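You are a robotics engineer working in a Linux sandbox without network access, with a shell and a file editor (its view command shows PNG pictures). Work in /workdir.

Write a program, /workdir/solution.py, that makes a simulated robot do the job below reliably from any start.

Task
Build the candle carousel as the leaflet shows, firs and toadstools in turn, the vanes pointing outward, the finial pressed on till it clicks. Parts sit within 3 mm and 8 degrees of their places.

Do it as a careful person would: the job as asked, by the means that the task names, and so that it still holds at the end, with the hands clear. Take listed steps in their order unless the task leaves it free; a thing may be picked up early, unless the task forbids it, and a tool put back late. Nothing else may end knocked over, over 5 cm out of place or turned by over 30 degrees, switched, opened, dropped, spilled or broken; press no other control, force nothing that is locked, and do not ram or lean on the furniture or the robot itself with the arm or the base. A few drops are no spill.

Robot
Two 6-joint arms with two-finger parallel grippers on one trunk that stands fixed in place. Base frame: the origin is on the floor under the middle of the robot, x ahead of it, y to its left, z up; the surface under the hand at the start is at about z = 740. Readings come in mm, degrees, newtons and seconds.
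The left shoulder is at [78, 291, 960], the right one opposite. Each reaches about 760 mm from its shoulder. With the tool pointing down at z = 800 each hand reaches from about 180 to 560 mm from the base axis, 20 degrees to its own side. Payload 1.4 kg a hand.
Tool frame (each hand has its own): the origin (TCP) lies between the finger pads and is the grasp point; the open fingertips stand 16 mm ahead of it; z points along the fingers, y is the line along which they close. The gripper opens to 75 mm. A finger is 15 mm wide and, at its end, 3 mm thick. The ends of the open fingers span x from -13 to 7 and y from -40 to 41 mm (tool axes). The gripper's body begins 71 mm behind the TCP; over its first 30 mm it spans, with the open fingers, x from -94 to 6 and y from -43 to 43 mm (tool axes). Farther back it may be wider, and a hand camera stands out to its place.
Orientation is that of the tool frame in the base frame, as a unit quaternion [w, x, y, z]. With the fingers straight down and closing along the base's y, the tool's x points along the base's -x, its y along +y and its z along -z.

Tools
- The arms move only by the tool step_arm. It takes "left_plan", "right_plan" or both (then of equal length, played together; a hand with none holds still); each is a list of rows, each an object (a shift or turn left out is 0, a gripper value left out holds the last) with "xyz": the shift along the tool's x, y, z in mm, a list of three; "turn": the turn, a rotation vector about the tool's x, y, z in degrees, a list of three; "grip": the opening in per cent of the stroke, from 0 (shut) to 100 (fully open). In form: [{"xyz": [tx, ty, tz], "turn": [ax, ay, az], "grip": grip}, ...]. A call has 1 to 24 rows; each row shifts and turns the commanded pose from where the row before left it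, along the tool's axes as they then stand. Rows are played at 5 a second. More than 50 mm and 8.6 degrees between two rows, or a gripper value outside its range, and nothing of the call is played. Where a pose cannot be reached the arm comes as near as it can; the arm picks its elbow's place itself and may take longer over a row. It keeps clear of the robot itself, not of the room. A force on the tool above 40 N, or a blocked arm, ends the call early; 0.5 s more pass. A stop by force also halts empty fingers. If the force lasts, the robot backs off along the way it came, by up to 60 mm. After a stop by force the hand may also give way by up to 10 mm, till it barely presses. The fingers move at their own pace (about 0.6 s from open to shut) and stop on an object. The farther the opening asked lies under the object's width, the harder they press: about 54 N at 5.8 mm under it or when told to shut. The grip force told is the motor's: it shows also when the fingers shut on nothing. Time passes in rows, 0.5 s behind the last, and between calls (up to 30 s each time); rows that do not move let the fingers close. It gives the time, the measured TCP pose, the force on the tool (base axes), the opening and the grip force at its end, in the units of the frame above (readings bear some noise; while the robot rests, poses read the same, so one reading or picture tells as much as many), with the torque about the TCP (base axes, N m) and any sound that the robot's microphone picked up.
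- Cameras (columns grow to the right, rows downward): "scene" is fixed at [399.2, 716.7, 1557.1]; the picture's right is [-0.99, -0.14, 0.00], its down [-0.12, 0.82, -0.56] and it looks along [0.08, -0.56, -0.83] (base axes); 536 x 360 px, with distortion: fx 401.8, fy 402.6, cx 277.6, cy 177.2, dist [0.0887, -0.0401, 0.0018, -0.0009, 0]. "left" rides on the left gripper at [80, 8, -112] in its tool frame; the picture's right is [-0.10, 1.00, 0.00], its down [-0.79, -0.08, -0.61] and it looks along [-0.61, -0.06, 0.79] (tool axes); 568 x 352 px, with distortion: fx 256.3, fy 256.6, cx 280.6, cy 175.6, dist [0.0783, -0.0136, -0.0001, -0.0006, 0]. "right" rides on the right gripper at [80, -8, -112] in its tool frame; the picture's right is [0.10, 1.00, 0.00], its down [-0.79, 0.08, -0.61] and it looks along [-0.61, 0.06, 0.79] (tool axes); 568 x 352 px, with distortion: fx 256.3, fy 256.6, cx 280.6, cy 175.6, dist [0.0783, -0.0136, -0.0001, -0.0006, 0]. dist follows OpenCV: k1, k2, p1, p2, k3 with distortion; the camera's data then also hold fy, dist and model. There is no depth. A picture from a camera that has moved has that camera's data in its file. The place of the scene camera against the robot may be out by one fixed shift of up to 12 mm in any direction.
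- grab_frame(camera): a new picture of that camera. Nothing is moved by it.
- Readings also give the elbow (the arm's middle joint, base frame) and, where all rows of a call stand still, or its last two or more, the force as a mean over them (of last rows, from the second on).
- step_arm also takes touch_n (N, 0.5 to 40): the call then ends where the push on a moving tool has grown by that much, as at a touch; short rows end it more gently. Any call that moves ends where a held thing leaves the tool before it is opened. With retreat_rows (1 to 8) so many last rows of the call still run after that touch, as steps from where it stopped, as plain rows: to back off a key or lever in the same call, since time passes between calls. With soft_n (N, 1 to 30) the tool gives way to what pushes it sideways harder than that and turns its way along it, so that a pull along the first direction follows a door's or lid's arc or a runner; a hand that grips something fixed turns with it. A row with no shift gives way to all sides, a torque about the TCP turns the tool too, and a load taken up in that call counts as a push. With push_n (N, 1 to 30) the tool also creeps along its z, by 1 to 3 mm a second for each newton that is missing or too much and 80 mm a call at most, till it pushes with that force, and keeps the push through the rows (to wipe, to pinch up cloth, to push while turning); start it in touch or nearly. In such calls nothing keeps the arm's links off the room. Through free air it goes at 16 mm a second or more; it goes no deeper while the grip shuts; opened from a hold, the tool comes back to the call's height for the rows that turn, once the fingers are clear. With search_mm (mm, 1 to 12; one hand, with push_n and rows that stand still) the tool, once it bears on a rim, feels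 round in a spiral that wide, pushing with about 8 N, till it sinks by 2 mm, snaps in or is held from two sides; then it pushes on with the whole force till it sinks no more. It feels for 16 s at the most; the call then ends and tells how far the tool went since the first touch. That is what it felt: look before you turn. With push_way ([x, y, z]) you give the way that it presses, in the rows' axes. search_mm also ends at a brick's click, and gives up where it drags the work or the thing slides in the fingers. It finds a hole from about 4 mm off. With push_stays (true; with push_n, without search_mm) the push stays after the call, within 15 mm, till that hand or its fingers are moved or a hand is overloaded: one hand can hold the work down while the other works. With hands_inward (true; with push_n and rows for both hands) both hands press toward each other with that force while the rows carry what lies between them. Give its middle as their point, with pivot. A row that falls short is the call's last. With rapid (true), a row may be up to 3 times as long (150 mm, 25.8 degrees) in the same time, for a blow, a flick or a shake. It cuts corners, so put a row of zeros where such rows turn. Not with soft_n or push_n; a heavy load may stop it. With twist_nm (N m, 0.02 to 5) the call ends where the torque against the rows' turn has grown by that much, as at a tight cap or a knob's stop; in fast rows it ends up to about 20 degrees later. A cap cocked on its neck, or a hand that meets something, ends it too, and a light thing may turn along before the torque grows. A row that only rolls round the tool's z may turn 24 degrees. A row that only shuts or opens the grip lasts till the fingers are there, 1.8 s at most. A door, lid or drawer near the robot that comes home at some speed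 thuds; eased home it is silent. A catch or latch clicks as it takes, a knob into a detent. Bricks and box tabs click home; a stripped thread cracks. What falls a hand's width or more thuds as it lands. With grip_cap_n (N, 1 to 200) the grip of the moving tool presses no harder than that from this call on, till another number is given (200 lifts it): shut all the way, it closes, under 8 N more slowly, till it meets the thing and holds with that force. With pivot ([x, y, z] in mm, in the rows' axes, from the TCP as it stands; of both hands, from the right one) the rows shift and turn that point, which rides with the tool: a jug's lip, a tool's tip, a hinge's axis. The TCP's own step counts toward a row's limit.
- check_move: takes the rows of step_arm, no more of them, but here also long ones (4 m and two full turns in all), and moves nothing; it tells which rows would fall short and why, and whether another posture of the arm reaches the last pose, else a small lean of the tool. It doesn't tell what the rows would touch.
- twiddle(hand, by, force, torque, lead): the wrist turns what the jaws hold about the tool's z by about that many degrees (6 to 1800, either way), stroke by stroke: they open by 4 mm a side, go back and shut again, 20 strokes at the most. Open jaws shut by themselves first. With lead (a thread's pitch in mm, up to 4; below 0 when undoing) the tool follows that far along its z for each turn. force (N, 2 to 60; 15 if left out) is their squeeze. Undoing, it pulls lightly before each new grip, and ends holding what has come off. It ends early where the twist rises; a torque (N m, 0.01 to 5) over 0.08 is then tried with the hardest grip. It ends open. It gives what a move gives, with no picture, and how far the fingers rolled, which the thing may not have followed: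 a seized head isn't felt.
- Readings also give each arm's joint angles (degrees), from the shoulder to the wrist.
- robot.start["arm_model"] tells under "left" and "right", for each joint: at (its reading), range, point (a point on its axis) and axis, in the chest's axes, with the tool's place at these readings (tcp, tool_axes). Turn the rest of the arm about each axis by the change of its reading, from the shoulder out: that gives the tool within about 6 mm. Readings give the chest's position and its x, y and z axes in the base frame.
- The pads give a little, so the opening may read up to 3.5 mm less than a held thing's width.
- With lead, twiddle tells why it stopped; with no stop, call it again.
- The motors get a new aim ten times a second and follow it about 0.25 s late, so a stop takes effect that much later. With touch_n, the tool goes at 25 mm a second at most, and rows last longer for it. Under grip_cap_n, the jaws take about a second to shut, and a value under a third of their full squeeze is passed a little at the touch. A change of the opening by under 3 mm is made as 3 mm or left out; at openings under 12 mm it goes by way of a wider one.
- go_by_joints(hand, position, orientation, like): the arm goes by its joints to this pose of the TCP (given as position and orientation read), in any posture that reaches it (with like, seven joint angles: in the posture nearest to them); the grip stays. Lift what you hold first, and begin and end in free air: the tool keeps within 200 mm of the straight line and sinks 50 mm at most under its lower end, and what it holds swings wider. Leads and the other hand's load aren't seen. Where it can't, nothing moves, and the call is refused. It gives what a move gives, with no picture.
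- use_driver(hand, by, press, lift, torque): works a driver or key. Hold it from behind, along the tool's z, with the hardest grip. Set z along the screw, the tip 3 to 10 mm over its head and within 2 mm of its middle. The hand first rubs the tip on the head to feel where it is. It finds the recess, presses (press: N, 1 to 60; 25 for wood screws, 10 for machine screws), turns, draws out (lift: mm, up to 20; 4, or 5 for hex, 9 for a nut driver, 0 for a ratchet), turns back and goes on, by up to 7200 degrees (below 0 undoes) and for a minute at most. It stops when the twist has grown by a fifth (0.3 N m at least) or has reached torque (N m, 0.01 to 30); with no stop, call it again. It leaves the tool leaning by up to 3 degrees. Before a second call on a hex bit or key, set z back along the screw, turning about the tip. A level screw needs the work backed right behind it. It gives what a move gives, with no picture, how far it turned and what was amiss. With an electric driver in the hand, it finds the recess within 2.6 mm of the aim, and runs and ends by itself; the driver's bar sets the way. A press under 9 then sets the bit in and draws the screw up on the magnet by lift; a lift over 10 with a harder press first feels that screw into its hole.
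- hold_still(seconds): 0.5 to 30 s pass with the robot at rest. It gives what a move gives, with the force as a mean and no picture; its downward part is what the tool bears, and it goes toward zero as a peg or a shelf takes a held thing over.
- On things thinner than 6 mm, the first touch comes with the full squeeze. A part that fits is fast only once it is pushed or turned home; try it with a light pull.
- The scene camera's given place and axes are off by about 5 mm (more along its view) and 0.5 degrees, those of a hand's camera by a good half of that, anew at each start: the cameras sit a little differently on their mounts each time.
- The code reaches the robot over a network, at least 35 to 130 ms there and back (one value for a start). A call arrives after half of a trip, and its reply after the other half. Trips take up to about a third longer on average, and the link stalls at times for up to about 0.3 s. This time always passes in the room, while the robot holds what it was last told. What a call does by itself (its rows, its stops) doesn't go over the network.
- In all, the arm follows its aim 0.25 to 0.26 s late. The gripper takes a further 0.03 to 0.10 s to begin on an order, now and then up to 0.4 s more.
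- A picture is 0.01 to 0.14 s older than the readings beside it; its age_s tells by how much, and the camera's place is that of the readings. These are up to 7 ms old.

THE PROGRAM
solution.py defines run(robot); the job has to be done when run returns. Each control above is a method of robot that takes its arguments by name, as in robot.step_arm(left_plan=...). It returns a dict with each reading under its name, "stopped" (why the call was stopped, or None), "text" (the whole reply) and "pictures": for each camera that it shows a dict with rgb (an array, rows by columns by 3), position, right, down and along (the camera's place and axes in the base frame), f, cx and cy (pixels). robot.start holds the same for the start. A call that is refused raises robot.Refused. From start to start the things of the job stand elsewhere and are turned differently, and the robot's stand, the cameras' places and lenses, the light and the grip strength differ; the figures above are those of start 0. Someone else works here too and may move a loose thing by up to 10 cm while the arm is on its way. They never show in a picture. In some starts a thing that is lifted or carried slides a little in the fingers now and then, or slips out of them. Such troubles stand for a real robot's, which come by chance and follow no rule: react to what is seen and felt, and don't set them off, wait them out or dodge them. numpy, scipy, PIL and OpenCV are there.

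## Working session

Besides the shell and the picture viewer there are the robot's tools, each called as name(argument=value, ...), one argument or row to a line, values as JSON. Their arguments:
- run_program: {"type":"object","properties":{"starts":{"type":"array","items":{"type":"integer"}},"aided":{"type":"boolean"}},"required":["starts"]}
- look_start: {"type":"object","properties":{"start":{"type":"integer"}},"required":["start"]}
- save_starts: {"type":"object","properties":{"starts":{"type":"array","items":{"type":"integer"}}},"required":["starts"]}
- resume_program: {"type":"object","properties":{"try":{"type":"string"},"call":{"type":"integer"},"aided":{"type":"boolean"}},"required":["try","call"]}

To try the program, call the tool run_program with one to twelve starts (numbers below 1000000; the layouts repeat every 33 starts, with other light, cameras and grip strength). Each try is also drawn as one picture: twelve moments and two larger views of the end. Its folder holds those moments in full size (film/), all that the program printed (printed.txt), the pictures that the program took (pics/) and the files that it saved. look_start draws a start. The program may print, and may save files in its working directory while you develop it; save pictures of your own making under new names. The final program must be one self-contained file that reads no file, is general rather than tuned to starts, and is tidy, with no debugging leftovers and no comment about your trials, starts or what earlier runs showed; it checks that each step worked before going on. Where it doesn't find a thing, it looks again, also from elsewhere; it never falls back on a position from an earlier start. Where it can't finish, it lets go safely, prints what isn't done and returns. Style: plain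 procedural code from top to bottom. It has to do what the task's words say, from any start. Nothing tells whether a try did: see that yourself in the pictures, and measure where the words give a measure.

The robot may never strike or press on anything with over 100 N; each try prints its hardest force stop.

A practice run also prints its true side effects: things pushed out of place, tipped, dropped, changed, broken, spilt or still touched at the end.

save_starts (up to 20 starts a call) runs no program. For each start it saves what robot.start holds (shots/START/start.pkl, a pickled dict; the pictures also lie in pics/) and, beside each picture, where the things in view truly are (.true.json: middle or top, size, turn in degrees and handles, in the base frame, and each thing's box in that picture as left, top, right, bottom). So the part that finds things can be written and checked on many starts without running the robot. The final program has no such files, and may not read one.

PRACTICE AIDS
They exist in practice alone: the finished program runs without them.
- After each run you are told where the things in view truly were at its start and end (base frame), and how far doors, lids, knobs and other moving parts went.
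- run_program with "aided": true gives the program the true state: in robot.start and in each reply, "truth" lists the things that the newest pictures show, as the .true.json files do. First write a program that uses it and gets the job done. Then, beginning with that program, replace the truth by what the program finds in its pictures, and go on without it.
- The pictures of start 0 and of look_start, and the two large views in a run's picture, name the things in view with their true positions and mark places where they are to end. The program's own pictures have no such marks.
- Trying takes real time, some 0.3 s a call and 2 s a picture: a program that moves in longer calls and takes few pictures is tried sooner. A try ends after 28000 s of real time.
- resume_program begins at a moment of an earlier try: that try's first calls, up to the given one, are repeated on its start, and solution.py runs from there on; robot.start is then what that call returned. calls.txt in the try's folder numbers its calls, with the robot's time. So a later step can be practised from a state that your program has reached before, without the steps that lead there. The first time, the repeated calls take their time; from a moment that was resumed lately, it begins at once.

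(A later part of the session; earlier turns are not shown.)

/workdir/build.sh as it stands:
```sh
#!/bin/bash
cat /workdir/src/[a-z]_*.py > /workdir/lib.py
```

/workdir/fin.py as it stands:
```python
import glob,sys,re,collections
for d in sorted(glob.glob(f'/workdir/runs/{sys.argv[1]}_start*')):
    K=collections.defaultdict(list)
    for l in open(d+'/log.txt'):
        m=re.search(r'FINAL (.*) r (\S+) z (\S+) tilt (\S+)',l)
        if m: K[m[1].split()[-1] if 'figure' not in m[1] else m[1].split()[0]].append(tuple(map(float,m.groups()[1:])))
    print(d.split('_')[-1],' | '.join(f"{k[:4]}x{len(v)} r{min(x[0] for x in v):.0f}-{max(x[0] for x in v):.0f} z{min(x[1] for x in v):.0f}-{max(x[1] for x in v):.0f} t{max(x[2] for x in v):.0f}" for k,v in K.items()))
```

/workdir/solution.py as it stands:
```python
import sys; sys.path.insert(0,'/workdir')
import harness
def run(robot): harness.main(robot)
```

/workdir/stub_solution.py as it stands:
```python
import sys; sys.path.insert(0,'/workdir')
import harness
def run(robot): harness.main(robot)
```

run_program(
  starts=[397,402,407,408,412,417,418],
  aided=true,
)

```text
start 397: the program ran to its end; ended at 2434 s after 1283 calls; force stops 0; side effects: none; picture: runs/042_start397/film.png
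truly, at the start (base frame, mm): spindle turntable middle [640.0, 201.0, 824.0], turned 153.0 degrees; fir figure middle [532.0, 383.0, 776.0], turned 39.0 degrees; toadstool figure middle [445.0, 295.0, 769.0], turned -173.0 degrees; fir figure middle [439.0, 227.0, 776.0], turned -123.0 degrees; toadstool figure middle [343.0, 240.0, 769.0], turned 91.0 degrees; turned pillar middle [574.0, 369.0, 810.0], turned -90.0 degrees; turned pillar middle [574.0, 313.0, 810.0], turned -90.0 degrees; top beam middle [389.0, 281.0, 753.0], turned -90.0 degrees; small candle middle [374.0, 91.0, 780.0], turned -90.0 degrees; small candle middle [374.0, 41.0, 780.0], turned -90.0 degrees; small candle middle [374.0, -9.0, 780.0], turned -90.0 degrees; small candle middle [374.0, -59.0, 780.0], turned -90.0 degrees; fan hub middle [305.0, -150.0, 766.0], turned 152.0 degrees; fan vane middle [474.0, -184.0, 764.0], turned -90.0 degrees; fan vane middle [540.0, -184.0, 764.0], turned -90.0 degrees; fan vane middle [663.0, -152.0, 750.0], turned 64.0 degrees
truly, at the end (base frame, mm): spindle turntable middle [538.0, 16.0, 832.0], turned 18.0 degrees; fir figure middle [522.0, -13.0, 811.0], turned 123.0 degrees; toadstool figure middle [567.0, 1.0, 803.0], turned 35.0 degrees; fir figure middle [553.0, 46.0, 811.0], turned 116.0 degrees; toadstool figure middle [508.0, 31.0, 804.0], turned -42.0 degrees; turned pillar middle [538.0, -52.0, 814.0], turned -89.0 degrees; turned pillar middle [538.0, 84.0, 814.0], turned -110.0 degrees; top beam middle [538.0, 16.0, 866.0], turned 90.0 degrees; small candle middle [484.0, 70.0, 798.0], turned -101.0 degrees; small candle middle [484.0, -38.0, 798.0], turned -91.0 degrees; small candle middle [592.0, 70.0, 798.0], turned -56.0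 degrees; fan hub middle [538.0, 16.0, 911.0], turned -154.0 degrees; fan vane middle [481.0, -11.0, 912.0], turned -154.0 degrees; fan vane middle [533.0, -46.0, 911.0], turned -94.0 degrees; fan vane middle [543.0, 79.0, 911.0], turned 86.0 degrees; fan vane middle [486.0, 52.0, 912.0], turned 146.0 degrees
Setback: the fir has slid, or its seat has turned away
Setback: the right camera cannot see the place of the fir
The carousel is built.

start 402: the program ran to its end; ended at 2861 s after 1470 calls; force stops 0; side effects: none; picture: runs/042_start402/film.png
truly, at the start (base frame, mm): spindle turntable middle [624.0, 221.0, 824.0], turned -21.0 degrees; fir figure middle [475.0, 423.0, 767.0], turned -126.0 degrees; toadstool figure middle [438.0, 288.0, 759.0], turned -98.0 degrees; fir figure middle [507.0, 320.0, 776.0], turned 170.0 degrees; toadstool figure middle [316.0, 320.0, 760.0], turned 37.0 degrees; turned pillar middle [574.0, 369.0, 810.0], turned -90.0 degrees; turned pillar middle [574.0, 313.0, 810.0], turned -90.0 degrees; top beam middle [367.0, 330.0, 753.0], turned 87.0 degrees; small candle middle [374.0, 91.0, 780.0], turned -90.0 degrees; small candle middle [374.0, 41.0, 780.0], turned -90.0 degrees; small candle middle [374.0, -9.0, 780.0], turned -90.0 degrees; small candle middle [374.0, -59.0, 780.0], turned -90.0 degrees; fan hub middle [347.0, -176.0, 773.0], turned 47.0 degrees; fan vane middle [493.0, -199.0, 759.0], turned -86.0 degrees; fan vane middle [540.0, -184.0, 764.0], turned -90.0 degrees; fan vane middle [606.0, -184.0, 764.0], turned -90.0 degrees
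truly, at the end (base frame, mm): spindle turntable middle [537.0, 15.0, 832.0], turned 41.0 degrees; fir figure middle [540.0, 48.0, 811.0], turned 178.0 degrees; toadstool figure middle [504.0, 18.0, 803.0], turned 102.0 degrees; fir figure middle [535.0, -17.0, 811.0], turned -120.0 degrees; toadstool figure middle [570.0, 13.0, 804.0], turned 97.0 degrees; turned pillar middle [538.0, -53.0, 814.0], turned -101.0 degrees; turned pillar middle [538.0, 83.0, 814.0], turned -120.0 degrees; top beam middle [538.0, 15.0, 866.0], turned -90.0 degrees; small candle middle [484.0, 69.0, 798.0], turned -88.0 degrees; small candle middle [484.0, -38.0, 798.0], turned -91.0 degrees; small candle middle [592.0, -38.0, 798.0], turned -48.0 degrees; small candle middle [591.0, 70.0, 798.0], turned -59.0 degrees; fan hub middle [537.0, 15.0, 911.0], turned 162.0 degrees; fan vane middle [490.0, -27.0, 911.0], turned -138.0 degrees; fan vane middle [597.0, -4.0, 912.0], turned -18.0 degrees; fan vane middle [550.0, -46.0, 911.0], turned -78.0 degrees
Setback: the vane does not go home
Setback: the left hand does not get round the vane
Setback: the vane has slid, or its seat has turned away
The carousel is built.

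start 407: the program ran to its end; ended at 2507 s after 1298 calls; force stops 0; side effects: none; picture: runs/042_start407/film.png
truly, at the start (base frame, mm): spindle turntable middle [614.0, 258.0, 815.0], turned -49.0 degrees; fir figure middle [384.0, 446.0, 776.0], turned -70.0 degrees; toadstool figure middle [470.0, 326.0, 769.0], turned -179.0 degrees; fir figure middle [379.0, 299.0, 776.0], turned 129.0 degrees; toadstool figure middle [301.0, 270.0, 769.0], turned -164.0 degrees; turned pillar middle [524.0, 419.0, 810.0], turned -90.0 degrees; turned pillar middle [524.0, 363.0, 810.0], turned -90.0 degrees; top beam middle [339.0, 331.0, 753.0], turned -90.0 degrees; small candle middle [324.0, 141.0, 780.0], turned -90.0 degrees; small candle middle [324.0, 91.0, 780.0], turned -90.0 degrees; small candle middle [324.0, 41.0, 780.0], turned -90.0 degrees; small candle middle [324.0, -9.0, 780.0], turned -90.0 degrees; fan hub middle [310.0, -92.0, 773.0], turned 69.0 degrees; fan vane middle [421.0, -141.0, 755.0], turned -64.0 degrees; fan vane middle [490.0, -134.0, 764.0], turned -90.0 degrees; fan vane middle [647.0, -78.0, 750.0], turned -66.0 degrees
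truly, at the end (base frame, mm): spindle turntable middle [487.0, 66.0, 832.0], turned -60.0 degrees; fir figure middle [479.0, 34.0, 811.0], turned -52.0 degrees; toadstool figure middle [455.0, 74.0, 803.0], turned 165.0 degrees; fir figure middle [496.0, 98.0, 811.0], turned 174.0 degrees; toadstool figure middle [519.0, 57.0, 804.0], turned -118.0 degrees; turned pillar middle [487.0, -2.0, 814.0], turned -100.0 degrees; turned pillar middle [488.0, 134.0, 814.0], turned -121.0 degrees; top beam middle [487.0, 66.0, 866.0], turned -90.0 degrees; small candle middle [542.0, 120.0, 798.0], turned -80.0 degrees; small candle middle [434.0, 120.0, 798.0], turned -90.0 degrees; small candle middle [434.0, 13.0, 798.0], turned -101.0 degrees; fan hub middle [487.0, 66.0, 911.0], turned 178.0 degrees; fan vane middle [520.0, 119.0, 912.0], turned 58.0 degrees; fan vane middle [549.0, 64.0, 912.0], turned -2.0 degrees; fan vane middle [424.0, 68.0, 911.0], turned 178.0 degrees; fan vane middle [516.0, 10.0, 911.0], turned -62.0 degrees
Setback: the left hand did not get to its goal
Setback: the hub is not in the left hand
Setback: the left hand was stopped on its way to the vane
Setback: the right hand was stopped on its way down
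Setback: the vane is not in the right hand
Setback: something is in the way of the vane
The carousel is built.

start 408: the program ran to its end; ended at 2820 s after 1419 calls; force stops 0; side effects: none; picture: runs/042_start408/film.png
truly, at the start (base frame, mm): spindle turntable middle [611.0, 205.0, 824.0], turned 120.0 degrees; fir figure middle [474.0, 398.0, 776.0], turned -118.0 degrees; toadstool figure middle [421.0, 501.0, 750.0], turned 174.0 degrees; fir figure middle [350.0, 294.0, 776.0], turned 72.0 degrees; toadstool figure middle [340.0, 353.0, 769.0], turned -69.0 degrees; turned pillar middle [574.0, 369.0, 810.0], turned -90.0 degrees; turned pillar middle [574.0, 313.0, 810.0], turned -90.0 degrees; top beam middle [389.0, 281.0, 753.0], turned -90.0 degrees; small candle middle [374.0, 91.0, 780.0], turned -90.0 degrees; small candle middle [374.0, 41.0, 780.0], turned -90.0 degrees; small candle middle [374.0, -9.0, 780.0], turned -90.0 degrees; small candle middle [374.0, -59.0, 780.0], turned -90.0 degrees; fan hub middle [297.0, -178.0, 765.0], turned 79.0 degrees; fan vane middle [450.0, -170.0, 759.0], turned -24.0 degrees; fan vane middle [540.0, -184.0, 764.0], turned -90.0 degrees; fan vane middle [606.0, -184.0, 764.0], turned -90.0 degrees
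truly, at the end (base frame, mm): spindle turntable middle [538.0, 17.0, 832.0], turned 101.0 degrees; fir figure middle [556.0, 44.0, 810.0], turned 54.0 degrees; toadstool figure middle [565.0, -2.0, 804.0], turned 14.0 degrees; fir figure middle [519.0, -11.0, 811.0], turned 46.0 degrees; toadstool figure middle [510.0, 35.0, 803.0], turned -57.0 degrees; turned pillar middle [538.0, -52.0, 814.0], turned -90.0 degrees; turned pillar middle [538.0, 84.0, 814.0], turned -110.0 degrees; top beam middle [538.0, 16.0, 866.0], turned 90.0 degrees; small candle middle [484.0, -37.0, 798.0], turned -111.0 degrees; small candle middle [484.0, 70.0, 798.0], turned -81.0 degrees; small candle middle [591.0, -37.0, 798.0], turned -40.0 degrees; small candle middle [591.0, 70.0, 798.0], turned -59.0 degrees; fan hub middle [538.0, 18.0, 911.0], turned 180.0 degrees; fan vane middle [569.0, 72.0, 911.0], turned 60.0 degrees; fan vane middle [569.0, -36.0, 912.0], turned -60.0 degrees; fan vane middle [506.0, -36.0, 912.0], turned -120.0 degrees
Setback: the left hand does not get round the toadstool
The carousel is built.

start 412: the program ran to its end; ended at 3450 s after 1697 calls; force stops 0; side effects: none; picture: runs/042_start412/film.png
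truly, at the start (base frame, mm): spindle turntable middle [574.0, 166.0, 824.0], turned -90.0 degrees; fir figure middle [431.0, 311.0, 776.0], turned 154.0 degrees; toadstool figure middle [523.0, 241.0, 769.0], turned 176.0 degrees; fir figure middle [374.0, 345.0, 776.0], turned -80.0 degrees; toadstool figure middle [664.0, 218.0, 760.0], turned 118.0 degrees; turned pillar middle [574.0, 319.0, 810.0], turned -90.0 degrees; turned pillar middle [574.0, 263.0, 810.0], turned -90.0 degrees; top beam middle [367.0, 251.0, 753.0], turned -8.0 degrees; small candle middle [374.0, 41.0, 780.0], turned -90.0 degrees; small candle middle [374.0, -9.0, 780.0], turned -90.0 degrees; small candle middle [374.0, -59.0, 780.0], turned -90.0 degrees; small candle middle [374.0, -109.0, 780.0], turned -90.0 degrees; fan hub middle [355.0, -205.0, 773.0], turned 145.0 degrees; fan vane middle [335.0, -74.0, 759.0], turned -98.0 degrees; fan vane middle [480.0, -251.0, 759.0], turned -176.0 degrees; fan vane middle [669.0, -235.0, 755.0], turned -81.0 degrees
truly, at the end (base frame, mm): spindle turntable middle [537.0, -34.0, 832.0], turned 168.0 degrees; fir figure middle [520.0, -6.0, 811.0], turned 63.0 degrees; fir figure middle [555.0, -62.0, 811.0], turned 101.0 degrees; toadstool figure middle [510.0, -52.0, 804.0], turned 54.0 degrees; turned pillar middle [538.0, 33.0, 814.0], turned -121.0 degrees; turned pillar middle [538.0, -103.0, 814.0], turned -101.0 degrees; top beam middle [538.0, -35.0, 866.0], turned -90.0 degrees; small candle middle [591.0, 19.0, 798.0], turned -128.0 degrees; small candle middle [484.0, -88.0, 798.0], turned -90.0 degrees; small candle middle [484.0, 19.0, 798.0], turned -68.0 degrees; small candle middle [592.0, -88.0, 798.0], turned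 -100.0 degrees; fan hub middle [537.0, -34.0, 911.0], turned -6.0 degrees; fan vane middle [575.0, 17.0, 911.0], turned 54.0 degrees; fan vane middle [600.0, -41.0, 911.0], turned -6.0 degrees; fan vane middle [475.0, -27.0, 911.0], turned 174.0 degrees; fan vane middle [512.0, 24.0, 911.0], turned 114.0 degrees
Setback: the vane does not go home
Setback: the left hand does not get round the vane
Setback: the left hand does not get round the vane
Setback: the left hand does not get round the vane
The carousel is built.

start 417: the program ran to its end; ended at 2353 s after 1243 calls; force stops 0; side effects: none; picture: runs/042_start417/film.png
truly, at the start (base frame, mm): spindle turntable middle [574.0, 166.0, 824.0], turned -90.0 degrees; fir figure middle [450.0, 331.0, 776.0], turned 5.0 degrees; toadstool figure middle [443.0, 262.0, 769.0], turned -93.0 degrees; fir figure middle [430.0, 214.0, 776.0], turned -144.0 degrees; toadstool figure middle [325.0, -11.0, 769.0], turned 11.0 degrees; turned pillar middle [574.0, 319.0, 810.0], turned -90.0 degrees; turned pillar middle [574.0, 263.0, 810.0], turned -90.0 degrees; top beam middle [363.0, 332.0, 753.0], turned -74.0 degrees; small candle middle [374.0, 41.0, 780.0], turned -90.0 degrees; small candle middle [374.0, -9.0, 780.0], turned -90.0 degrees; small candle middle [374.0, -59.0, 780.0], turned -90.0 degrees; small candle middle [374.0, -109.0, 780.0], turned -90.0 degrees; fan hub middle [398.0, -239.0, 773.0], turned 179.0 degrees; fan vane middle [474.0, -234.0, 764.0], turned -90.0 degrees; fan vane middle [540.0, -234.0, 764.0], turned -90.0 degrees; fan vane middle [672.0, -233.0, 754.0], turned 19.0 degrees
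truly, at the end (base frame, mm): spindle turntable middle [536.0, -35.0, 832.0], turned -124.0 degrees; fir figure middle [569.0, -28.0, 811.0], turned -22.0 degrees; toadstool figure middle [530.0, -2.0, 804.0], turned -126.0 degrees; fir figure middle [505.0, -41.0, 810.0], turned -166.0 degrees; toadstool figure middle [544.0, -67.0, 803.0], turned 13.0 degrees; turned pillar middle [537.0, 33.0, 814.0], turned -120.0 degrees; turned pillar middle [537.0, -103.0, 814.0], turned -91.0 degrees; top beam middle [537.0, -35.0, 866.0], turned -90.0 degrees; small candle middle [591.0, 19.0, 798.0], turned -111.0 degrees; small candle middle [484.0, -88.0, 798.0], turned -88.0 degrees; small candle middle [591.0, -88.0, 798.0], turned -109.0 degrees; small candle middle [484.0, 19.0, 798.0], turned -80.0 degrees; fan hub middle [535.0, -35.0, 911.0], turned -158.0 degrees; fan vane middle [477.0, -59.0, 910.0], turned -158.0 degrees; fan vane middle [526.0, -98.0, 911.0], turned -97.0 degrees; fan vane middle [593.0, -11.0, 913.0], turned 22.0 degrees
Setback: the vane does not sit right
The carousel is built.

start 418: the program ran to its end; ended at 2439 s after 1267 calls; force stops 0; side effects: none; picture: runs/042_start418/film.png
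truly, at the start (base frame, mm): spindle turntable middle [544.0, 322.0, 824.0], turned -70.0 degrees; fir figure middle [504.0, 525.0, 767.0], turned 27.0 degrees; toadstool figure middle [280.0, 403.0, 769.0], turned -87.0 degrees; fir figure middle [262.0, 359.0, 776.0], turned 1.0 degrees; toadstool figure middle [535.0, 416.0, 769.0], turned 170.0 degrees; turned pillar middle [474.0, 469.0, 810.0], turned -90.0 degrees; turned pillar middle [474.0, 413.0, 810.0], turned -90.0 degrees; top beam middle [279.0, 489.0, 753.0], turned -177.0 degrees; small candle middle [274.0, 191.0, 780.0], turned -90.0 degrees; small candle middle [274.0, 141.0, 780.0], turned -90.0 degrees; small candle middle [274.0, 91.0, 780.0], turned -90.0 degrees; small candle middle [274.0, 41.0, 780.0], turned -90.0 degrees; fan hub middle [292.0, -53.0, 773.0], turned 44.0 degrees; fan vane middle [374.0, -84.0, 764.0], turned -90.0 degrees; fan vane middle [447.0, -51.0, 760.0], turned -7.0 degrees; fan vane middle [558.0, -68.0, 750.0], turned 13.0 degrees
truly, at the end (base frame, mm): spindle turntable middle [437.0, 116.0, 832.0], turned -101.0 degrees; fir figure middle [410.0, 98.0, 811.0], turned 161.0 degrees; toadstool figure middle [419.0, 144.0, 804.0], turned 168.0 degrees; fir figure middle [465.0, 134.0, 811.0], turned 21.0 degrees; toadstool figure middle [456.0, 89.0, 803.0], turned 12.0 degrees; turned pillar middle [438.0, 48.0, 814.0], turned -119.0 degrees; turned pillar middle [438.0, 184.0, 814.0], turned -121.0 degrees; top beam middle [438.0, 116.0, 866.0], turned -90.0 degrees; small candle middle [384.0, 170.0, 798.0], turned -101.0 degrees; small candle middle [384.0, 62.0, 798.0], turned -110.0 degrees; small candle middle [492.0, 170.0, 798.0], turned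 -49.0 degrees; fan hub middle [437.0, 116.0, 911.0], turned 69.0 degrees; fan vane middle [415.0, 58.0, 911.0], turned -111.0 degrees; fan vane middle [477.0, 67.0, 911.0], turned -51.0 degrees; fan vane middle [375.0, 107.0, 911.0], turned -171.0 degrees; fan vane middle [499.0, 126.0, 911.0], turned 9.0 degrees
The carousel is built.
```

```bash
cd /workdir; python3 fin.py 042; for s in 412 402; do grep -v '^\.' runs/042_start$s/log.txt | grep -B9 -A1 -E "SETBACK the vane does not go home" | grep -v " -- " | cut -c1-190; done;  grep -v '^\.' runs/042_start412/log.txt | grep -B3 "does not get round" | grep -v " -- " | cut -c1-170; grep -h " lean \|upright" runs/04[12]*/log.txt | cut -c1-80 | tr '\n' ';'
```

```text
start397 hubx1 r0-0 z162-162 t0 | vanex3 r62-63 z162-163 t3 | firx2 r33-33 z62-62 t0 | candx4 r76-76 z49-49 t0 | turnx1 r0-0 z83-83 t0 | toadx2 r33-33 z54-55 t0 | beamx1 r0-0 z117-117 t0 | pillx2 r68-68 z65-65 t0
start402 hubx1 r1-1 z162-162 t1 | vanex3 r62-64 z162-163 t4 | firx2 r32-33 z62-62 t0 | candx4 r76-76 z49-49 t0 | turnx1 r1-1 z83-83 t0 | toadx2 r32-34 z54-55 t0 | beamx1 r1-1 z117-117 t0 | pillx2 r67-69 z65-65 t0
start407 hubx1 r1-1 z162-162 t0 | vanex3 r61-64 z162-163 t4 | firx2 r33-33 z62-62 t0 | candx4 r76-76 z49-49 t0 | turnx1 r1-1 z83-83 t0 | toadx2 r33-34 z54-55 t0 | beamx1 r1-1 z117-117 t0 | pillx2 r68-68 z65-65 t0
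start408 hubx1 r2-2 z162-162 t1 | vanex4 r61-64 z162-163 t4 | firx2 r33-33 z61-62 t1 | candx4 r76-76 z49-49 t0 | turnx1 r1-1 z83-83 t1 | toadx2 r33-33 z54-55 t1 | beamx1 r1-1 z117-117 t0 | pillx2 r68-68 z65-65 t0
start412 hubx1 r1-1 z162-162 t0 | vanex3 r63-64 z162-162 t4 | firx2 r32-34 z62-62 t0 | candx4 r76-76 z49-49 t0 | turnx1 r1-1 z83-83 t0 | toadx2 r33-33 z54-55 t0 | beamx1 r1-1 z117-117 t0 | pillx2 r68-68 z65-65 t0
start417 hubx1 r2-2 z162-162 t1 | vanex5 r60-65 z161-164 t4 | firx2 r32-33 z61-62 t1 | candx4 r76-76 z49-49 t0 | turnx1 r2-2 z83-83 t1 | toadx2 r33-33 z54-55 t1 | beamx1 r1-1 z117-117 t0 | pillx2 r68-68 z65-65 t0
start418 hubx1 r1-1 z162-162 t0 | vanex3 r63-64 z162-162 t3 | firx2 r32-33 z62-62 t0 | candx4 r76-76 z49-49 t0 | turnx1 r1-1 z83-83 t0 | toadx2 r33-34 z54-55 t0 | beamx1 r0-0 z117-117 t0 | pillx2 r68-68 z65-65 t0
 1147 hold vane [(0.61)] 245 34.6 0 [-0.4 -0.2 0.8 -0.4 -0.4 0.2]
 1147 deliver vane left 3.4 None None
 1151 hold vane [(0.68), (0.58)] 321 34.6 0 [-0. 0. 0.2 0.1 0.2 -0. ]
 1151 hold vane [(0.67), (0.61)] 320 34.6 0 [0. 0. -0.1 0.1 0. -0. ]
 1155 find_held [(0.57), (0.51), (0.52), (0.52)] 0.6 0 [-0.3 -0.1 0.6 -0.3 -0.5 0.1]
 1172 line_up [-1.1 -1.2 -0.9] [-1.5 1.5 -2.4] [0.2 -0.4 4.3] [1. -0.5 6.7] [-0.6 0.6 -3.9] [-0.1 -0.3 -1.6]
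 1175 entry [-0.3 0.3 -7.2] [3.8 -2.9 0.5]
 1179 hold vane [(0.45), (0.47)] 301 34.6 0 [-1. -0. 0. -0.3 3.1 -0.2]
 1179 pushed 3 [0.8 -3.1 9.5 -2.4 -1.6 10.4] [-2.4 1.1 -0.5] False [-43. 48. -37. 46. -15. 78.]
 1181 SETBACK the vane does not go home 
 960 deliver vane right 9.5 None None
 964 hold vane [(0.65), (0.61)] 390 34.4 0 [0. -0.1 -0. 0.2 0.2 0.1]
 964 hold vane [(0.66), (0.61)] 393 34.4 0 [-0. 0. 0. -0. -0. 0.]
 979 line_up [-1.3 -0.7 -1.9] [-0.2 1.2 -1.3] [-0.6 -0.8 -3.1] [-0.1 -0.2 -0.9]
 982 entry [1.5 0.5 0.7] [6.2 2.5 1.3]
 985 entry [3.8 0.9 5.2] [-2.4 -0.7 -0.4]
 994 line_up [0.2 -1.3 -2.6] [-0.1 -0.3 -6.5]
 997 entry [-0.3 -0.6 -4.5] [-0.2 -0.6 -0.1]
 1001 pushed 3 [2.6 2.4 12.3 1.7 -1.7 1.7] [4.6 1.7 1.6] False [22. 52. -44. 47. -3. 70.]
 1003 SETBACK the vane does not go home 
 1316 hold vane [(0.28), (0.71)] 240 1.0 0 [-0.3 -0.3 -0.4 0.6 -2. 0.6]
 1316 find_held [(0.48), (0.46), (0.46), (0.41), (0.51), (0.41), (0.42), (0.04), (0.24), (0.32)] 0.62 1 [-1.1 -0.6 2.9 1.1 1. 1.5]
 1316 reached vane 0 [10.7 9.2 -1.5]
 1317 SETBACK the left hand does not get round the vane 
--
 1351 hold vane [(0.24), (0.66)] 267 1.0 1 [-0.1 -0.2 0.1 -0.4 -0.5 0.5]
 1351 find_held [(0.45), (0.01), (0.31), (0.25), (0.42), (0.26), (0.37), (0.37), (0.39), (0.44)] 0.47 1 [-0.6 0. 1.9 0.1 1. 0.2]
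 1351 reached vane 0 [2.7 4.2 0.3]
 1352 SETBACK the left hand does not get round the vane 
--
 1382 hold vane [(0.4), (0.55)] 206 1.0 1 [-0.2 -0.1 -0.3 1. -1.4 0.1]
 1382 find_held [(0.47), (0.4), (0.4), (0.42), (0.42), (0.4), (0.37), (0.33), (0.39), (0.39)] 0.5 1 [-0.2 -0.1 -0.4 1.1 -1.5 0.1]
 1382 reached vane 0.6 [-3.3 0.8 -13.2]
 1383 SETBACK the left hand does not get round the vane 
 1282 lean [1.2 -0.4 0. ]; 1148 lean [0.6 0. 0. ]; 1426 lean [-0.4 -2.4 0. ]; 1206 lean [0.9 -0.1 0. ]; 1236 lean [0.6 -0.9 0. ]; 1357 lean [-1.2 -1.2 0. ]; 1320 lean [0.2 -0.8 0. ]; 1280 lean [0.3 0.5 0. ]; 1467 lean [-1.4 -0.7 0. ]; 1295 lean [-0.1 -0.8 0. ]; 1416 lean [0.4 2.3 0. ]; 1694 lean [-0.5 1.2 0. ]; 1240 lean [-2.4 -1. 0. ]; 1263 lean [0. 0.2 0. ];
```

```bash
cd /workdir; grep -v '^\.' runs/042_start407/log.txt | grep -B3 -A1 -E "SETBACK" | grep -v " -- " | cut -c1-200
```

```text
 615 hold hub [(0.84)] 335 11.5 1 [0. -0. -0. -0. 0. 0.]
 615 deliver hub left 0.2 None None
 616 STOP left stopped in row 5 (left hand): the held thing left the tool; the commanded pose is now the measured one ['stopped in row 5 (left hand): the held thing left the tool; the commanded pose i
 617 SETBACK the left hand did not get to its goal 
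 620 hold hub [(0.08)] 319 0.0 10 [-0.1 0.8 -1.4 -0.8 0.7 -1.4]
 620 SETBACK the hub is not in the left hand 
--
 924 hold vane [(0.55), (0.79)] 368 4.8 1 [0.3 -0. -0.5 -0.4 -0.5 -0.1]
 925 text ['left hand out of reach, approached as far as the arm can: row 1 (row 1: the arm would meet the other arm; short by 3.0 mm and 1.0 degrees)']
 925 STOP left None ['left hand out of reach, approached as far as the arm can: row 1 (row 1: the arm would meet the other arm; short by 3.0 mm and 1.0 degrees)']
 926 SETBACK the left hand was stopped on its way to the vane 
--
 1019 entry [-0.2 -0.1 -5.2] [0.9 0.3 0.6]
 1020 STOP right stopped in row 8 (right hand): the held thing left the tool; the commanded pose is now the measured one ['stopped in row 8 (right hand): the held thing left the tool; the commanded po
 1023 look right [((0.19), 318), ((0.25), 518)] [0. 0. 0. 0. 0. 0.]
 1023 SETBACK the right hand was stopped on its way down 
--
 1032 review 4 can 0.84/38 can 0.84/62 can 0.85/122 can 0.77/62 pil 0.70/133 pil 0.75/93 toa 0.72/114 toa 0.79/44 fir 0.63/158 fir 0.67/144 van 0.59/307 van 0.69/416 van 0.74/611 van 0.65/588 tur 0.65
 1033 hold vane [(0.12)] 141 0.0 18 [-0.5 0.8 0.4 -1.9 0.7 1.1]
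 1033 SETBACK the vane is not in the right hand 
--
 1103 hold vane [(0.69), (0.78)] 192 1.1 0 [-0.7 -0.3 2.1 0.2 1.1 0.4]
 1103 hold vane [(0.71), (0.79)] 193 1.1 1 [-0. -0.1 0.4 -0. 0.9 0.2]
 1115 line_up [3.7 0.7 12.3] [2.9 0.8 12.1] [2.2 0.8 12.2] [-0.2 1.9 1.9 0. 1.9 0.6] [-1.1 0.6 4.8]
 1115 SETBACK something is in the way of the vane 
```

```bash
cd /workdir; export OMP_NUM_THREADS=1; ./build.sh; python3 make.py; wc final.py; awk 'length>120' final.py | head; grep -n -E "DEV|DEBUG|PICTURE|open\(|pickle|import " final.py; python3 -c "
import time; t=time.time(); import final; print('import',round(time.time()-t,1))"; python3 -m pyflakes final.py 2>&1 | head; diff <(cat old/final_v1.py) final.py | grep -c '^[<>]'; cp final.py solution.py; cp final.py old/final_v2.py
```

```text
2921 lines; 0 over 120
unused top: [] twice: set()
shape UNDEFINED {'flat'}
node UNDEFINED {'more'}
unread fields: set()
  2921  19075 144554 final.py
6:import cv2
7:import numpy as np
8:from scipy.spatial import ConvexHull, cKDTree
9:from scipy.spatial.transform import Rotation
import 1.7
python3.13: No module named pyflakes
127
```

View /workdir/runs/042_start407/film.png

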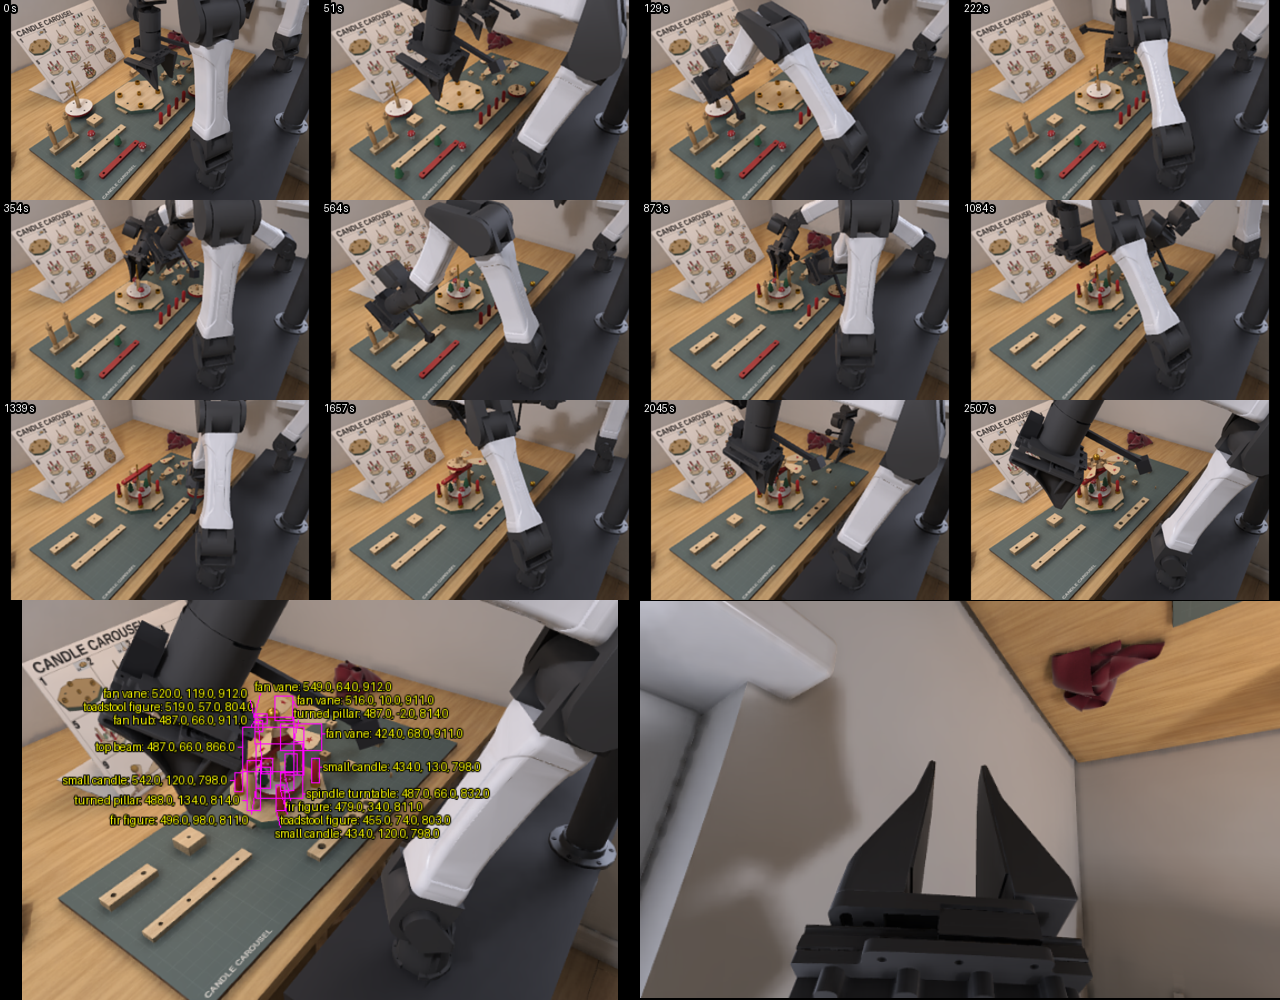

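run_program(
  starts=[421,422,423,426,427,415,420],
  aided=false,
)

```text
start 421: the program ran to its end; ended at 2497 s after 1263 calls; force stops 0; side effects: none; picture: runs/043_start421/film.png
truly, at the start (base frame, mm): spindle turntable middle [576.0, 204.0, 824.0], turned -59.0 degrees; fir figure middle [392.0, 431.0, 767.0], turned 104.0 degrees; toadstool figure middle [488.0, 310.0, 769.0], turned 98.0 degrees; fir figure middle [399.0, 255.0, 776.0], turned -1.0 degrees; toadstool figure middle [282.0, 135.0, 769.0], turned 105.0 degrees; turned pillar middle [524.0, 369.0, 810.0], turned -90.0 degrees; turned pillar middle [524.0, 313.0, 810.0], turned -90.0 degrees; top beam middle [300.0, 367.0, 753.0], turned 111.0 degrees; small candle middle [324.0, 91.0, 780.0], turned -90.0 degrees; small candle middle [324.0, 41.0, 780.0], turned -90.0 degrees; small candle middle [324.0, -9.0, 780.0], turned -90.0 degrees; small candle middle [324.0, -59.0, 780.0], turned -90.0 degrees; fan hub middle [298.0, -165.0, 773.0], turned -69.0 degrees; fan vane middle [619.0, -147.0, 750.0], turned -117.0 degrees; fan vane middle [490.0, -184.0, 764.0], turned -90.0 degrees; fan vane middle [556.0, -184.0, 764.0], turned -90.0 degrees
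truly, at the end (base frame, mm): spindle turntable middle [487.0, 16.0, 832.0], turned -79.0 degrees; fir figure middle [506.0, 43.0, 811.0], turned 150.0 degrees; toadstool figure middle [460.0, 34.0, 804.0], turned 66.0 degrees; fir figure middle [469.0, -11.0, 811.0], turned 40.0 degrees; turned pillar middle [488.0, 84.0, 814.0], turned -131.0 degrees; turned pillar middle [488.0, -52.0, 814.0], turned -100.0 degrees; top beam middle [488.0, 16.0, 866.0], turned 90.0 degrees; small candle middle [542.0, 70.0, 798.0], turned -91.0 degrees; small candle middle [434.0, 70.0, 798.0], turned -101.0 degrees; small candle middle [542.0, -38.0, 798.0], turned -114.0 degrees; small candle middle [434.0, -38.0, 798.0], turned -89.0 degrees; fan hub middle [487.0, 16.0, 911.0], turned -29.0 degrees; fan vane middle [542.0, -15.0, 911.0], turned -29.0 degrees; fan vane middle [489.0, -47.0, 911.0], turned -89.0 degrees; fan vane middle [434.0, -17.0, 911.0], turned -149.0 degrees; fan vane middle [486.0, 78.0, 911.0], turned 91.0 degrees
Setback: the vane is not where it was
The carousel is built.

start 422: the program ran to its end; ended at 3072 s after 1515 calls; force stops 0; side effects: none; picture: runs/043_start422/film.png
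truly, at the start (base frame, mm): spindle turntable middle [636.0, 387.0, 811.0], turned -79.0 degrees; fir figure middle [485.0, 496.0, 776.0], turned 107.0 degrees; toadstool figure middle [417.0, 461.0, 769.0], turned 16.0 degrees; fir figure middle [411.0, 380.0, 776.0], turned 67.0 degrees; toadstool figure middle [341.0, 392.0, 769.0], turned 173.0 degrees; turned pillar middle [574.0, 469.0, 810.0], turned -90.0 degrees; turned pillar middle [574.0, 413.0, 810.0], turned -90.0 degrees; top beam middle [366.0, 340.0, 753.0], turned -1.0 degrees; small candle middle [374.0, 191.0, 780.0], turned -90.0 degrees; small candle middle [374.0, 141.0, 780.0], turned -90.0 degrees; small candle middle [374.0, 91.0, 780.0], turned -90.0 degrees; small candle middle [374.0, 41.0, 780.0], turned -90.0 degrees; fan hub middle [384.0, -74.0, 773.0], turned -90.0 degrees; fan vane middle [474.0, -84.0, 764.0], turned -90.0 degrees; fan vane middle [531.0, -39.0, 759.0], turned 85.0 degrees; fan vane middle [606.0, -84.0, 764.0], turned -90.0 degrees
truly, at the end (base frame, mm): spindle turntable middle [538.0, 117.0, 832.0], turned 140.0 degrees; fir figure middle [571.0, 120.0, 811.0], turned -62.0 degrees; toadstool figure middle [535.0, 149.0, 803.0], turned -72.0 degrees; fir figure middle [505.0, 114.0, 811.0], turned 37.0 degrees; toadstool figure middle [541.0, 84.0, 804.0], turned 132.0 degrees; turned pillar middle [538.0, 48.0, 814.0], turned -120.0 degrees; turned pillar middle [538.0, 184.0, 814.0], turned -110.0 degrees; top beam middle [538.0, 117.0, 866.0], turned 90.0 degrees; small candle middle [591.0, 170.0, 798.0], turned -91.0 degrees; small candle middle [484.0, 170.0, 798.0], turned -80.0 degrees; small candle middle [484.0, 62.0, 798.0], turned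 -101.0 degrees; small candle middle [591.0, 63.0, 798.0], turned -60.0 degrees; fan hub middle [537.0, 118.0, 911.0], turned -177.0 degrees; fan vane middle [503.0, 171.0, 910.0], turned 123.0 degrees; fan vane middle [571.0, 65.0, 912.0], turned -57.0 degrees; fan vane middle [509.0, 62.0, 912.0], turned -117.0 degrees
Setback: the right camera cannot see the place of the toadstool
Setback: the right camera cannot see the place of the toadstool
Setback: the right hand does not get round the beam
Setback: the beam has slid, or its seat has turned away
Setback: the left hand did not get to its goal
Setback: the vane is not in the left hand
Setback: the vane cannot be set from this grasp
The carousel is built.

start 423: the program ran to its end; ended at 2282 s after 1141 calls; force stops 1, the hardest at 40 N; side effects: none; picture: runs/043_start423/film.png
truly, at the start (base frame, mm): spindle turntable middle [474.0, 266.0, 824.0], turned -90.0 degrees; fir figure middle [523.0, 453.0, 776.0], turned 171.0 degrees; toadstool figure middle [328.0, 385.0, 769.0], turned -105.0 degrees; fir figure middle [413.0, 379.0, 776.0], turned 94.0 degrees; toadstool figure middle [234.0, -15.0, 769.0], turned -104.0 degrees; turned pillar middle [474.0, 419.0, 810.0], turned -90.0 degrees; turned pillar middle [474.0, 363.0, 810.0], turned -90.0 degrees; top beam middle [289.0, 331.0, 753.0], turned -90.0 degrees; small candle middle [274.0, 141.0, 780.0], turned -90.0 degrees; small candle middle [274.0, 91.0, 780.0], turned -90.0 degrees; small candle middle [274.0, 41.0, 780.0], turned -90.0 degrees; small candle middle [274.0, -9.0, 780.0], turned -90.0 degrees; fan hub middle [257.0, -123.0, 773.0], turned -59.0 degrees; fan vane middle [374.0, -134.0,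 764.0], turned -90.0 degrees; fan vane middle [440.0, -134.0, 764.0], turned -90.0 degrees; fan vane middle [600.0, -99.0, 750.0], turned -65.0 degrees
truly, at the end (base frame, mm): spindle turntable middle [437.0, 66.0, 832.0], turned -105.0 degrees; fir figure middle [466.0, 82.0, 811.0], turned -170.0 degrees; toadstool figure middle [421.0, 95.0, 804.0], turned 176.0 degrees; fir figure middle [409.0, 50.0, 811.0], turned 81.0 degrees; toadstool figure middle [454.0, 37.0, 803.0], turned -88.0 degrees; turned pillar middle [438.0, -2.0, 814.0], turned -117.0 degrees; turned pillar middle [438.0, 134.0, 814.0], turned -130.0 degrees; top beam middle [438.0, 66.0, 866.0], turned 90.0 degrees; small candle middle [384.0, 120.0, 798.0], turned -110.0 degrees; small candle middle [491.0, 13.0, 798.0], turned -119.0 degrees; small candle middle [491.0, 120.0, 798.0], turned -49.0 degrees; small candle middle [384.0, 12.0, 798.0], turned -59.0 degrees; fan hub middle [438.0, 65.0, 911.0], turned -14.0 degrees; fan vane middle [395.0, 19.0, 911.0], turned -134.0 degrees; fan vane middle [455.0, 4.0, 909.0], turned -74.0 degrees; fan vane middle [482.0, 110.0, 912.0], turned 46.0 degrees
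Setback: the left hand did not get to its goal
Setback: the left hand did not get to its goal
Setback: the fingers did not close well on the finial
Setback: the fingers did not close well on the finial
The carousel is built.

start 426: the program ran to its end; ended at 2254 s after 1152 calls; force stops 0; side effects: none; picture: runs/043_start426/film.png
truly, at the start (base frame, mm): spindle turntable middle [567.0, 302.0, 824.0], turned -101.0 degrees; fir figure middle [541.0, 537.0, 767.0], turned -98.0 degrees; toadstool figure middle [390.0, 424.0, 769.0], turned 158.0 degrees; fir figure middle [424.0, 354.0, 779.0], turned -90.0 degrees; toadstool figure middle [283.0, 354.0, 769.0], turned 169.0 degrees; turned pillar middle [524.0, 469.0, 810.0], turned -90.0 degrees; turned pillar middle [524.0, 413.0, 810.0], turned -90.0 degrees; top beam middle [339.0, 381.0, 753.0], turned -90.0 degrees; small candle middle [324.0, 191.0, 780.0], turned -90.0 degrees; small candle middle [324.0, 141.0, 780.0], turned -90.0 degrees; small candle middle [324.0, 91.0, 780.0], turned -90.0 degrees; small candle middle [324.0, 41.0, 780.0], turned -90.0 degrees; fan hub middle [334.0, -74.0, 773.0], turned -90.0 degrees; fan vane middle [424.0, -84.0, 764.0], turned -90.0 degrees; fan vane middle [490.0, -84.0, 764.0], turned -90.0 degrees; fan vane middle [565.0, -12.0, 759.0], turned 11.0 degrees
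truly, at the end (base frame, mm): spindle turntable middle [487.0, 116.0, 832.0], turned -123.0 degrees; fir figure middle [494.0, 84.0, 811.0], turned -41.0 degrees; toadstool figure middle [455.0, 109.0, 804.0], turned 141.0 degrees; fir figure middle [481.0, 148.0, 811.0], turned -22.0 degrees; turned pillar middle [488.0, 48.0, 814.0], turned -119.0 degrees; turned pillar middle [488.0, 184.0, 814.0], turned -121.0 degrees; top beam middle [488.0, 116.0, 867.0], turned -90.0 degrees; small candle middle [542.0, 62.0, 798.0], turned -59.0 degrees; small candle middle [542.0, 169.0, 798.0], turned -78.0 degrees; small candle middle [434.0, 62.0, 798.0], turned -81.0 degrees; small candle middle [434.0, 170.0, 798.0], turned -93.0 degrees; fan hub middle [488.0, 117.0, 911.0], turned -89.0 degrees; fan vane middle [543.0, 86.0, 911.0], turned -29.0 degrees; fan vane middle [434.0, 84.0, 912.0], turned -149.0 degrees; fan vane middle [433.0, 147.0, 911.0], turned 151.0 degrees; fan vane middle [486.0, 179.0, 911.0], turned 91.0 degrees
Setback: the right camera cannot see the place of the fir
The carousel is built.

start 427: the program ran to its end; ended at 3057 s after 1501 calls; force stops 1, the hardest at 40 N; side effects: none; picture: runs/043_start427/film.png
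truly, at the start (base frame, mm): spindle turntable middle [658.0, 291.0, 815.0], turned -9.0 degrees; fir figure middle [402.0, 467.0, 755.0], turned 7.0 degrees; toadstool figure middle [439.0, 377.0, 769.0], turned -89.0 degrees; fir figure middle [443.0, 310.0, 776.0], turned 76.0 degrees; toadstool figure middle [338.0, 42.0, 769.0], turned 138.0 degrees; turned pillar middle [500.0, 429.0, 810.0], turned -78.0 degrees; turned pillar middle [512.0, 374.0, 810.0], turned -78.0 degrees; top beam middle [346.0, 275.0, 753.0], turned 104.0 degrees; small candle middle [363.0, 116.0, 780.0], turned -78.0 degrees; small candle middle [373.0, 67.0, 780.0], turned -78.0 degrees; small candle middle [384.0, 18.0, 780.0], turned -78.0 degrees; small candle middle [394.0, -31.0, 780.0], turned -78.0 degrees; fan hub middle [382.0, -131.0, 773.0], turned -178.0 degrees; fan vane middle [518.0, -132.0, 764.0], turned -78.0 degrees; fan vane middle [582.0, -118.0, 764.0], turned -78.0 degrees; fan vane middle [649.0, -120.0, 757.0], turned 169.0 degrees
truly, at the end (base frame, mm): spindle turntable middle [539.0, 76.0, 832.0], turned 22.0 degrees; fir figure middle [552.0, 107.0, 810.0], turned 114.0 degrees; toadstool figure middle [509.0, 89.0, 804.0], turned -80.0 degrees; fir figure middle [526.0, 46.0, 811.0], turned 82.0 degrees; toadstool figure middle [569.0, 64.0, 803.0], turned -156.0 degrees; turned pillar middle [553.0, 9.0, 814.0], turned -98.0 degrees; turned pillar middle [525.0, 143.0, 814.0], turned -108.0 degrees; top beam middle [539.0, 76.0, 867.0], turned -78.0 degrees; small candle middle [497.0, 12.0, 798.0], turned -78.0 degrees; small candle middle [474.0, 117.0, 798.0], turned -87.0 degrees; small candle middle [580.0, 140.0, 798.0], turned -57.0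 degrees; fan hub middle [540.0, 77.0, 911.0], turned 43.0 degrees; fan vane middle [586.0, 120.0, 910.0], turned 43.0 degrees; fan vane middle [526.0, 138.0, 911.0], turned 103.0 degrees; fan vane middle [554.0, 16.0, 912.0], turned -77.0 degrees; fan vane middle [600.0, 58.0, 911.0], turned -17.0 degrees
Setback: the vane cannot be set from this grasp
Setback: there is no way to take a vane
The carousel is built.

start 415: the program ran to its end; ended at 2294 s after 1171 calls; force stops 0; side effects: none; picture: runs/043_start415/film.png
truly, at the start (base frame, mm): spindle turntable middle [535.0, 323.0, 824.0], turned -140.0 degrees; fir figure middle [417.0, 555.0, 767.0], turned 133.0 degrees; toadstool figure middle [331.0, 434.0, 769.0], turned 43.0 degrees; fir figure middle [408.0, 386.0, 776.0], turned 12.0 degrees; toadstool figure middle [244.0, 312.0, 769.0], turned -49.0 degrees; turned pillar middle [474.0, 469.0, 810.0], turned -90.0 degrees; turned pillar middle [474.0, 413.0, 810.0], turned -90.0 degrees; top beam middle [289.0, 381.0, 753.0], turned -90.0 degrees; small candle middle [274.0, 191.0, 780.0], turned -90.0 degrees; small candle middle [274.0, 141.0, 780.0], turned -90.0 degrees; small candle middle [274.0, 91.0, 780.0], turned -90.0 degrees; small candle middle [274.0, 41.0, 780.0], turned -90.0 degrees; fan hub middle [250.0, -20.0, 773.0], turned 8.0 degrees; fan vane middle [374.0, -84.0, 764.0], turned -90.0 degrees; fan vane middle [440.0, -84.0, 764.0], turned -90.0 degrees; fan vane middle [570.0, -55.0, 754.0], turned 14.0 degrees
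truly, at the end (base frame, mm): spindle turntable middle [437.0, 116.0, 832.0], turned -168.0 degrees; fir figure middle [419.0, 89.0, 811.0], turned 29.0 degrees; toadstool figure middle [410.0, 134.0, 803.0], turned -43.0 degrees; fir figure middle [455.0, 143.0, 811.0], turned 86.0 degrees; toadstool figure middle [465.0, 98.0, 804.0], turned -46.0 degrees; turned pillar middle [438.0, 47.0, 814.0], turned -114.0 degrees; turned pillar middle [438.0, 184.0, 814.0], turned -128.0 degrees; top beam middle [438.0, 115.0, 866.0], turned 90.0 degrees; small candle middle [384.0, 62.0, 798.0], turned -113.0 degrees; small candle middle [384.0, 170.0, 798.0], turned -101.0 degrees; small candle middle [491.0, 62.0, 798.0], turned -71.0 degrees; small candle middle [492.0, 169.0, 798.0], turned -50.0 degrees; fan hub middle [437.0, 116.0, 911.0], turned 57.0 degrees; fan vane middle [403.0, 63.0, 911.0], turned -123.0 degrees; fan vane middle [465.0, 60.0, 911.0], turned -63.0 degrees; fan vane middle [409.0, 172.0, 911.0], turned 117.0 degrees
Setback: the vane is not in the right hand
The carousel is built.

start 420: the program ran to its end; ended at 2868 s after 1472 calls; force stops 0; side effects: none; picture: runs/043_start420/film.png
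truly, at the start (base frame, mm): spindle turntable middle [679.0, 267.0, 824.0], turned 2.0 degrees; fir figure middle [482.0, 409.0, 776.0], turned 90.0 degrees; toadstool figure middle [568.0, 292.0, 769.0], turned 70.0 degrees; fir figure middle [403.0, 420.0, 776.0], turned -164.0 degrees; toadstool figure middle [388.0, 284.0, 769.0], turned -9.0 degrees; turned pillar middle [624.0, 419.0, 810.0], turned -90.0 degrees; turned pillar middle [624.0, 363.0, 810.0], turned -90.0 degrees; top beam middle [444.0, 356.0, 753.0], turned -93.0 degrees; small candle middle [424.0, 141.0, 780.0], turned -90.0 degrees; small candle middle [424.0, 91.0, 780.0], turned -90.0 degrees; small candle middle [424.0, 41.0, 780.0], turned -90.0 degrees; small candle middle [424.0, -9.0, 780.0], turned -90.0 degrees; fan hub middle [384.0, -115.0, 773.0], turned -80.0 degrees; fan vane middle [524.0, -134.0, 764.0], turned -90.0 degrees; fan vane middle [601.0, -85.0, 757.0], turned 114.0 degrees; fan vane middle [691.0, -132.0, 750.0], turned 4.0 degrees
truly, at the end (base frame, mm): spindle turntable middle [588.0, 66.0, 832.0], turned 31.0 degrees; fir figure middle [620.0, 58.0, 811.0], turned 140.0 degrees; toadstool figure middle [596.0, 98.0, 803.0], turned 48.0 degrees; fir figure middle [556.0, 74.0, 811.0], turned 175.0 degrees; toadstool figure middle [580.0, 34.0, 804.0], turned 20.0 degrees; turned pillar middle [588.0, 134.0, 814.0], turned -120.0 degrees; turned pillar middle [588.0, -2.0, 814.0], turned -92.0 degrees; top beam middle [588.0, 66.0, 866.0], turned 90.0 degrees; small candle middle [534.0, 12.0, 798.0], turned -113.0 degrees; small candle middle [642.0, 12.0, 798.0], turned -73.0 degrees; small candle middle [642.0, 119.0, 798.0], turned -130.0 degrees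; small candle middle [534.0, 119.0, 798.0], turned -71.0 degrees; fan hub middle [588.0, 67.0, 911.0], turned 65.0 degrees; fan vane middle [650.0, 73.0, 911.0], turned 5.0 degrees; fan vane middle [525.0, 61.0, 911.0], turned -175.0 degrees; fan vane middle [552.0, 118.0, 911.0], turned 125.0 degrees
Setback: the right camera cannot see the place of the fir
Setback: the left hand does not get round the vane
Setback: the left hand does not get round the vane
Setback: the fingers did not close well on the vane
The carousel is built.
```

```bash
cd /workdir; export OMP_NUM_THREADS=1; cat > endviews.py <<'E'
import sys,glob,os,cv2,json,numpy as np
ims=[]
for d in sorted(glob.glob(f'runs/{sys.argv[1]}_start*')):
    F=sorted([f for f in glob.glob(d+'/pics/*.png') if not os.path.basename(f).startswith('000')],key=lambda f:int(os.path.basename(f).split('_')[0]))[-8:]
    row=[]
    for f in (F[1],F[6]):
        im=cv2.imread(f)[::-1,::-1]; r=(im[...,2].astype(int)>1.7*im[...,1])&(im[...,2]>70); y,x=np.nonzero(r)
        cx,cy=np.median(x),np.median(y); s=1.35
        c=cv2.warpAffine(im,np.array([[s,0,160-s*cx],[0,s,160-s*cy]]),(320,320),flags=cv2.INTER_CUBIC)
        cv2.putText(c,d.split('start')[1],(4,18),0,.6,(0,255,255),2); ims.append(c)
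while len(ims)%4: ims.append(ims[0]*0)
cv2.imwrite('v/a.png',np.vstack([np.hstack(ims[i:i+4]) for i in range(0,len(ims),4)]))
E
python3 endviews.py 043; ls runs/043_start423
```

```text
calls.txt
film
film.png
pics
printed.txt
solution.py
```

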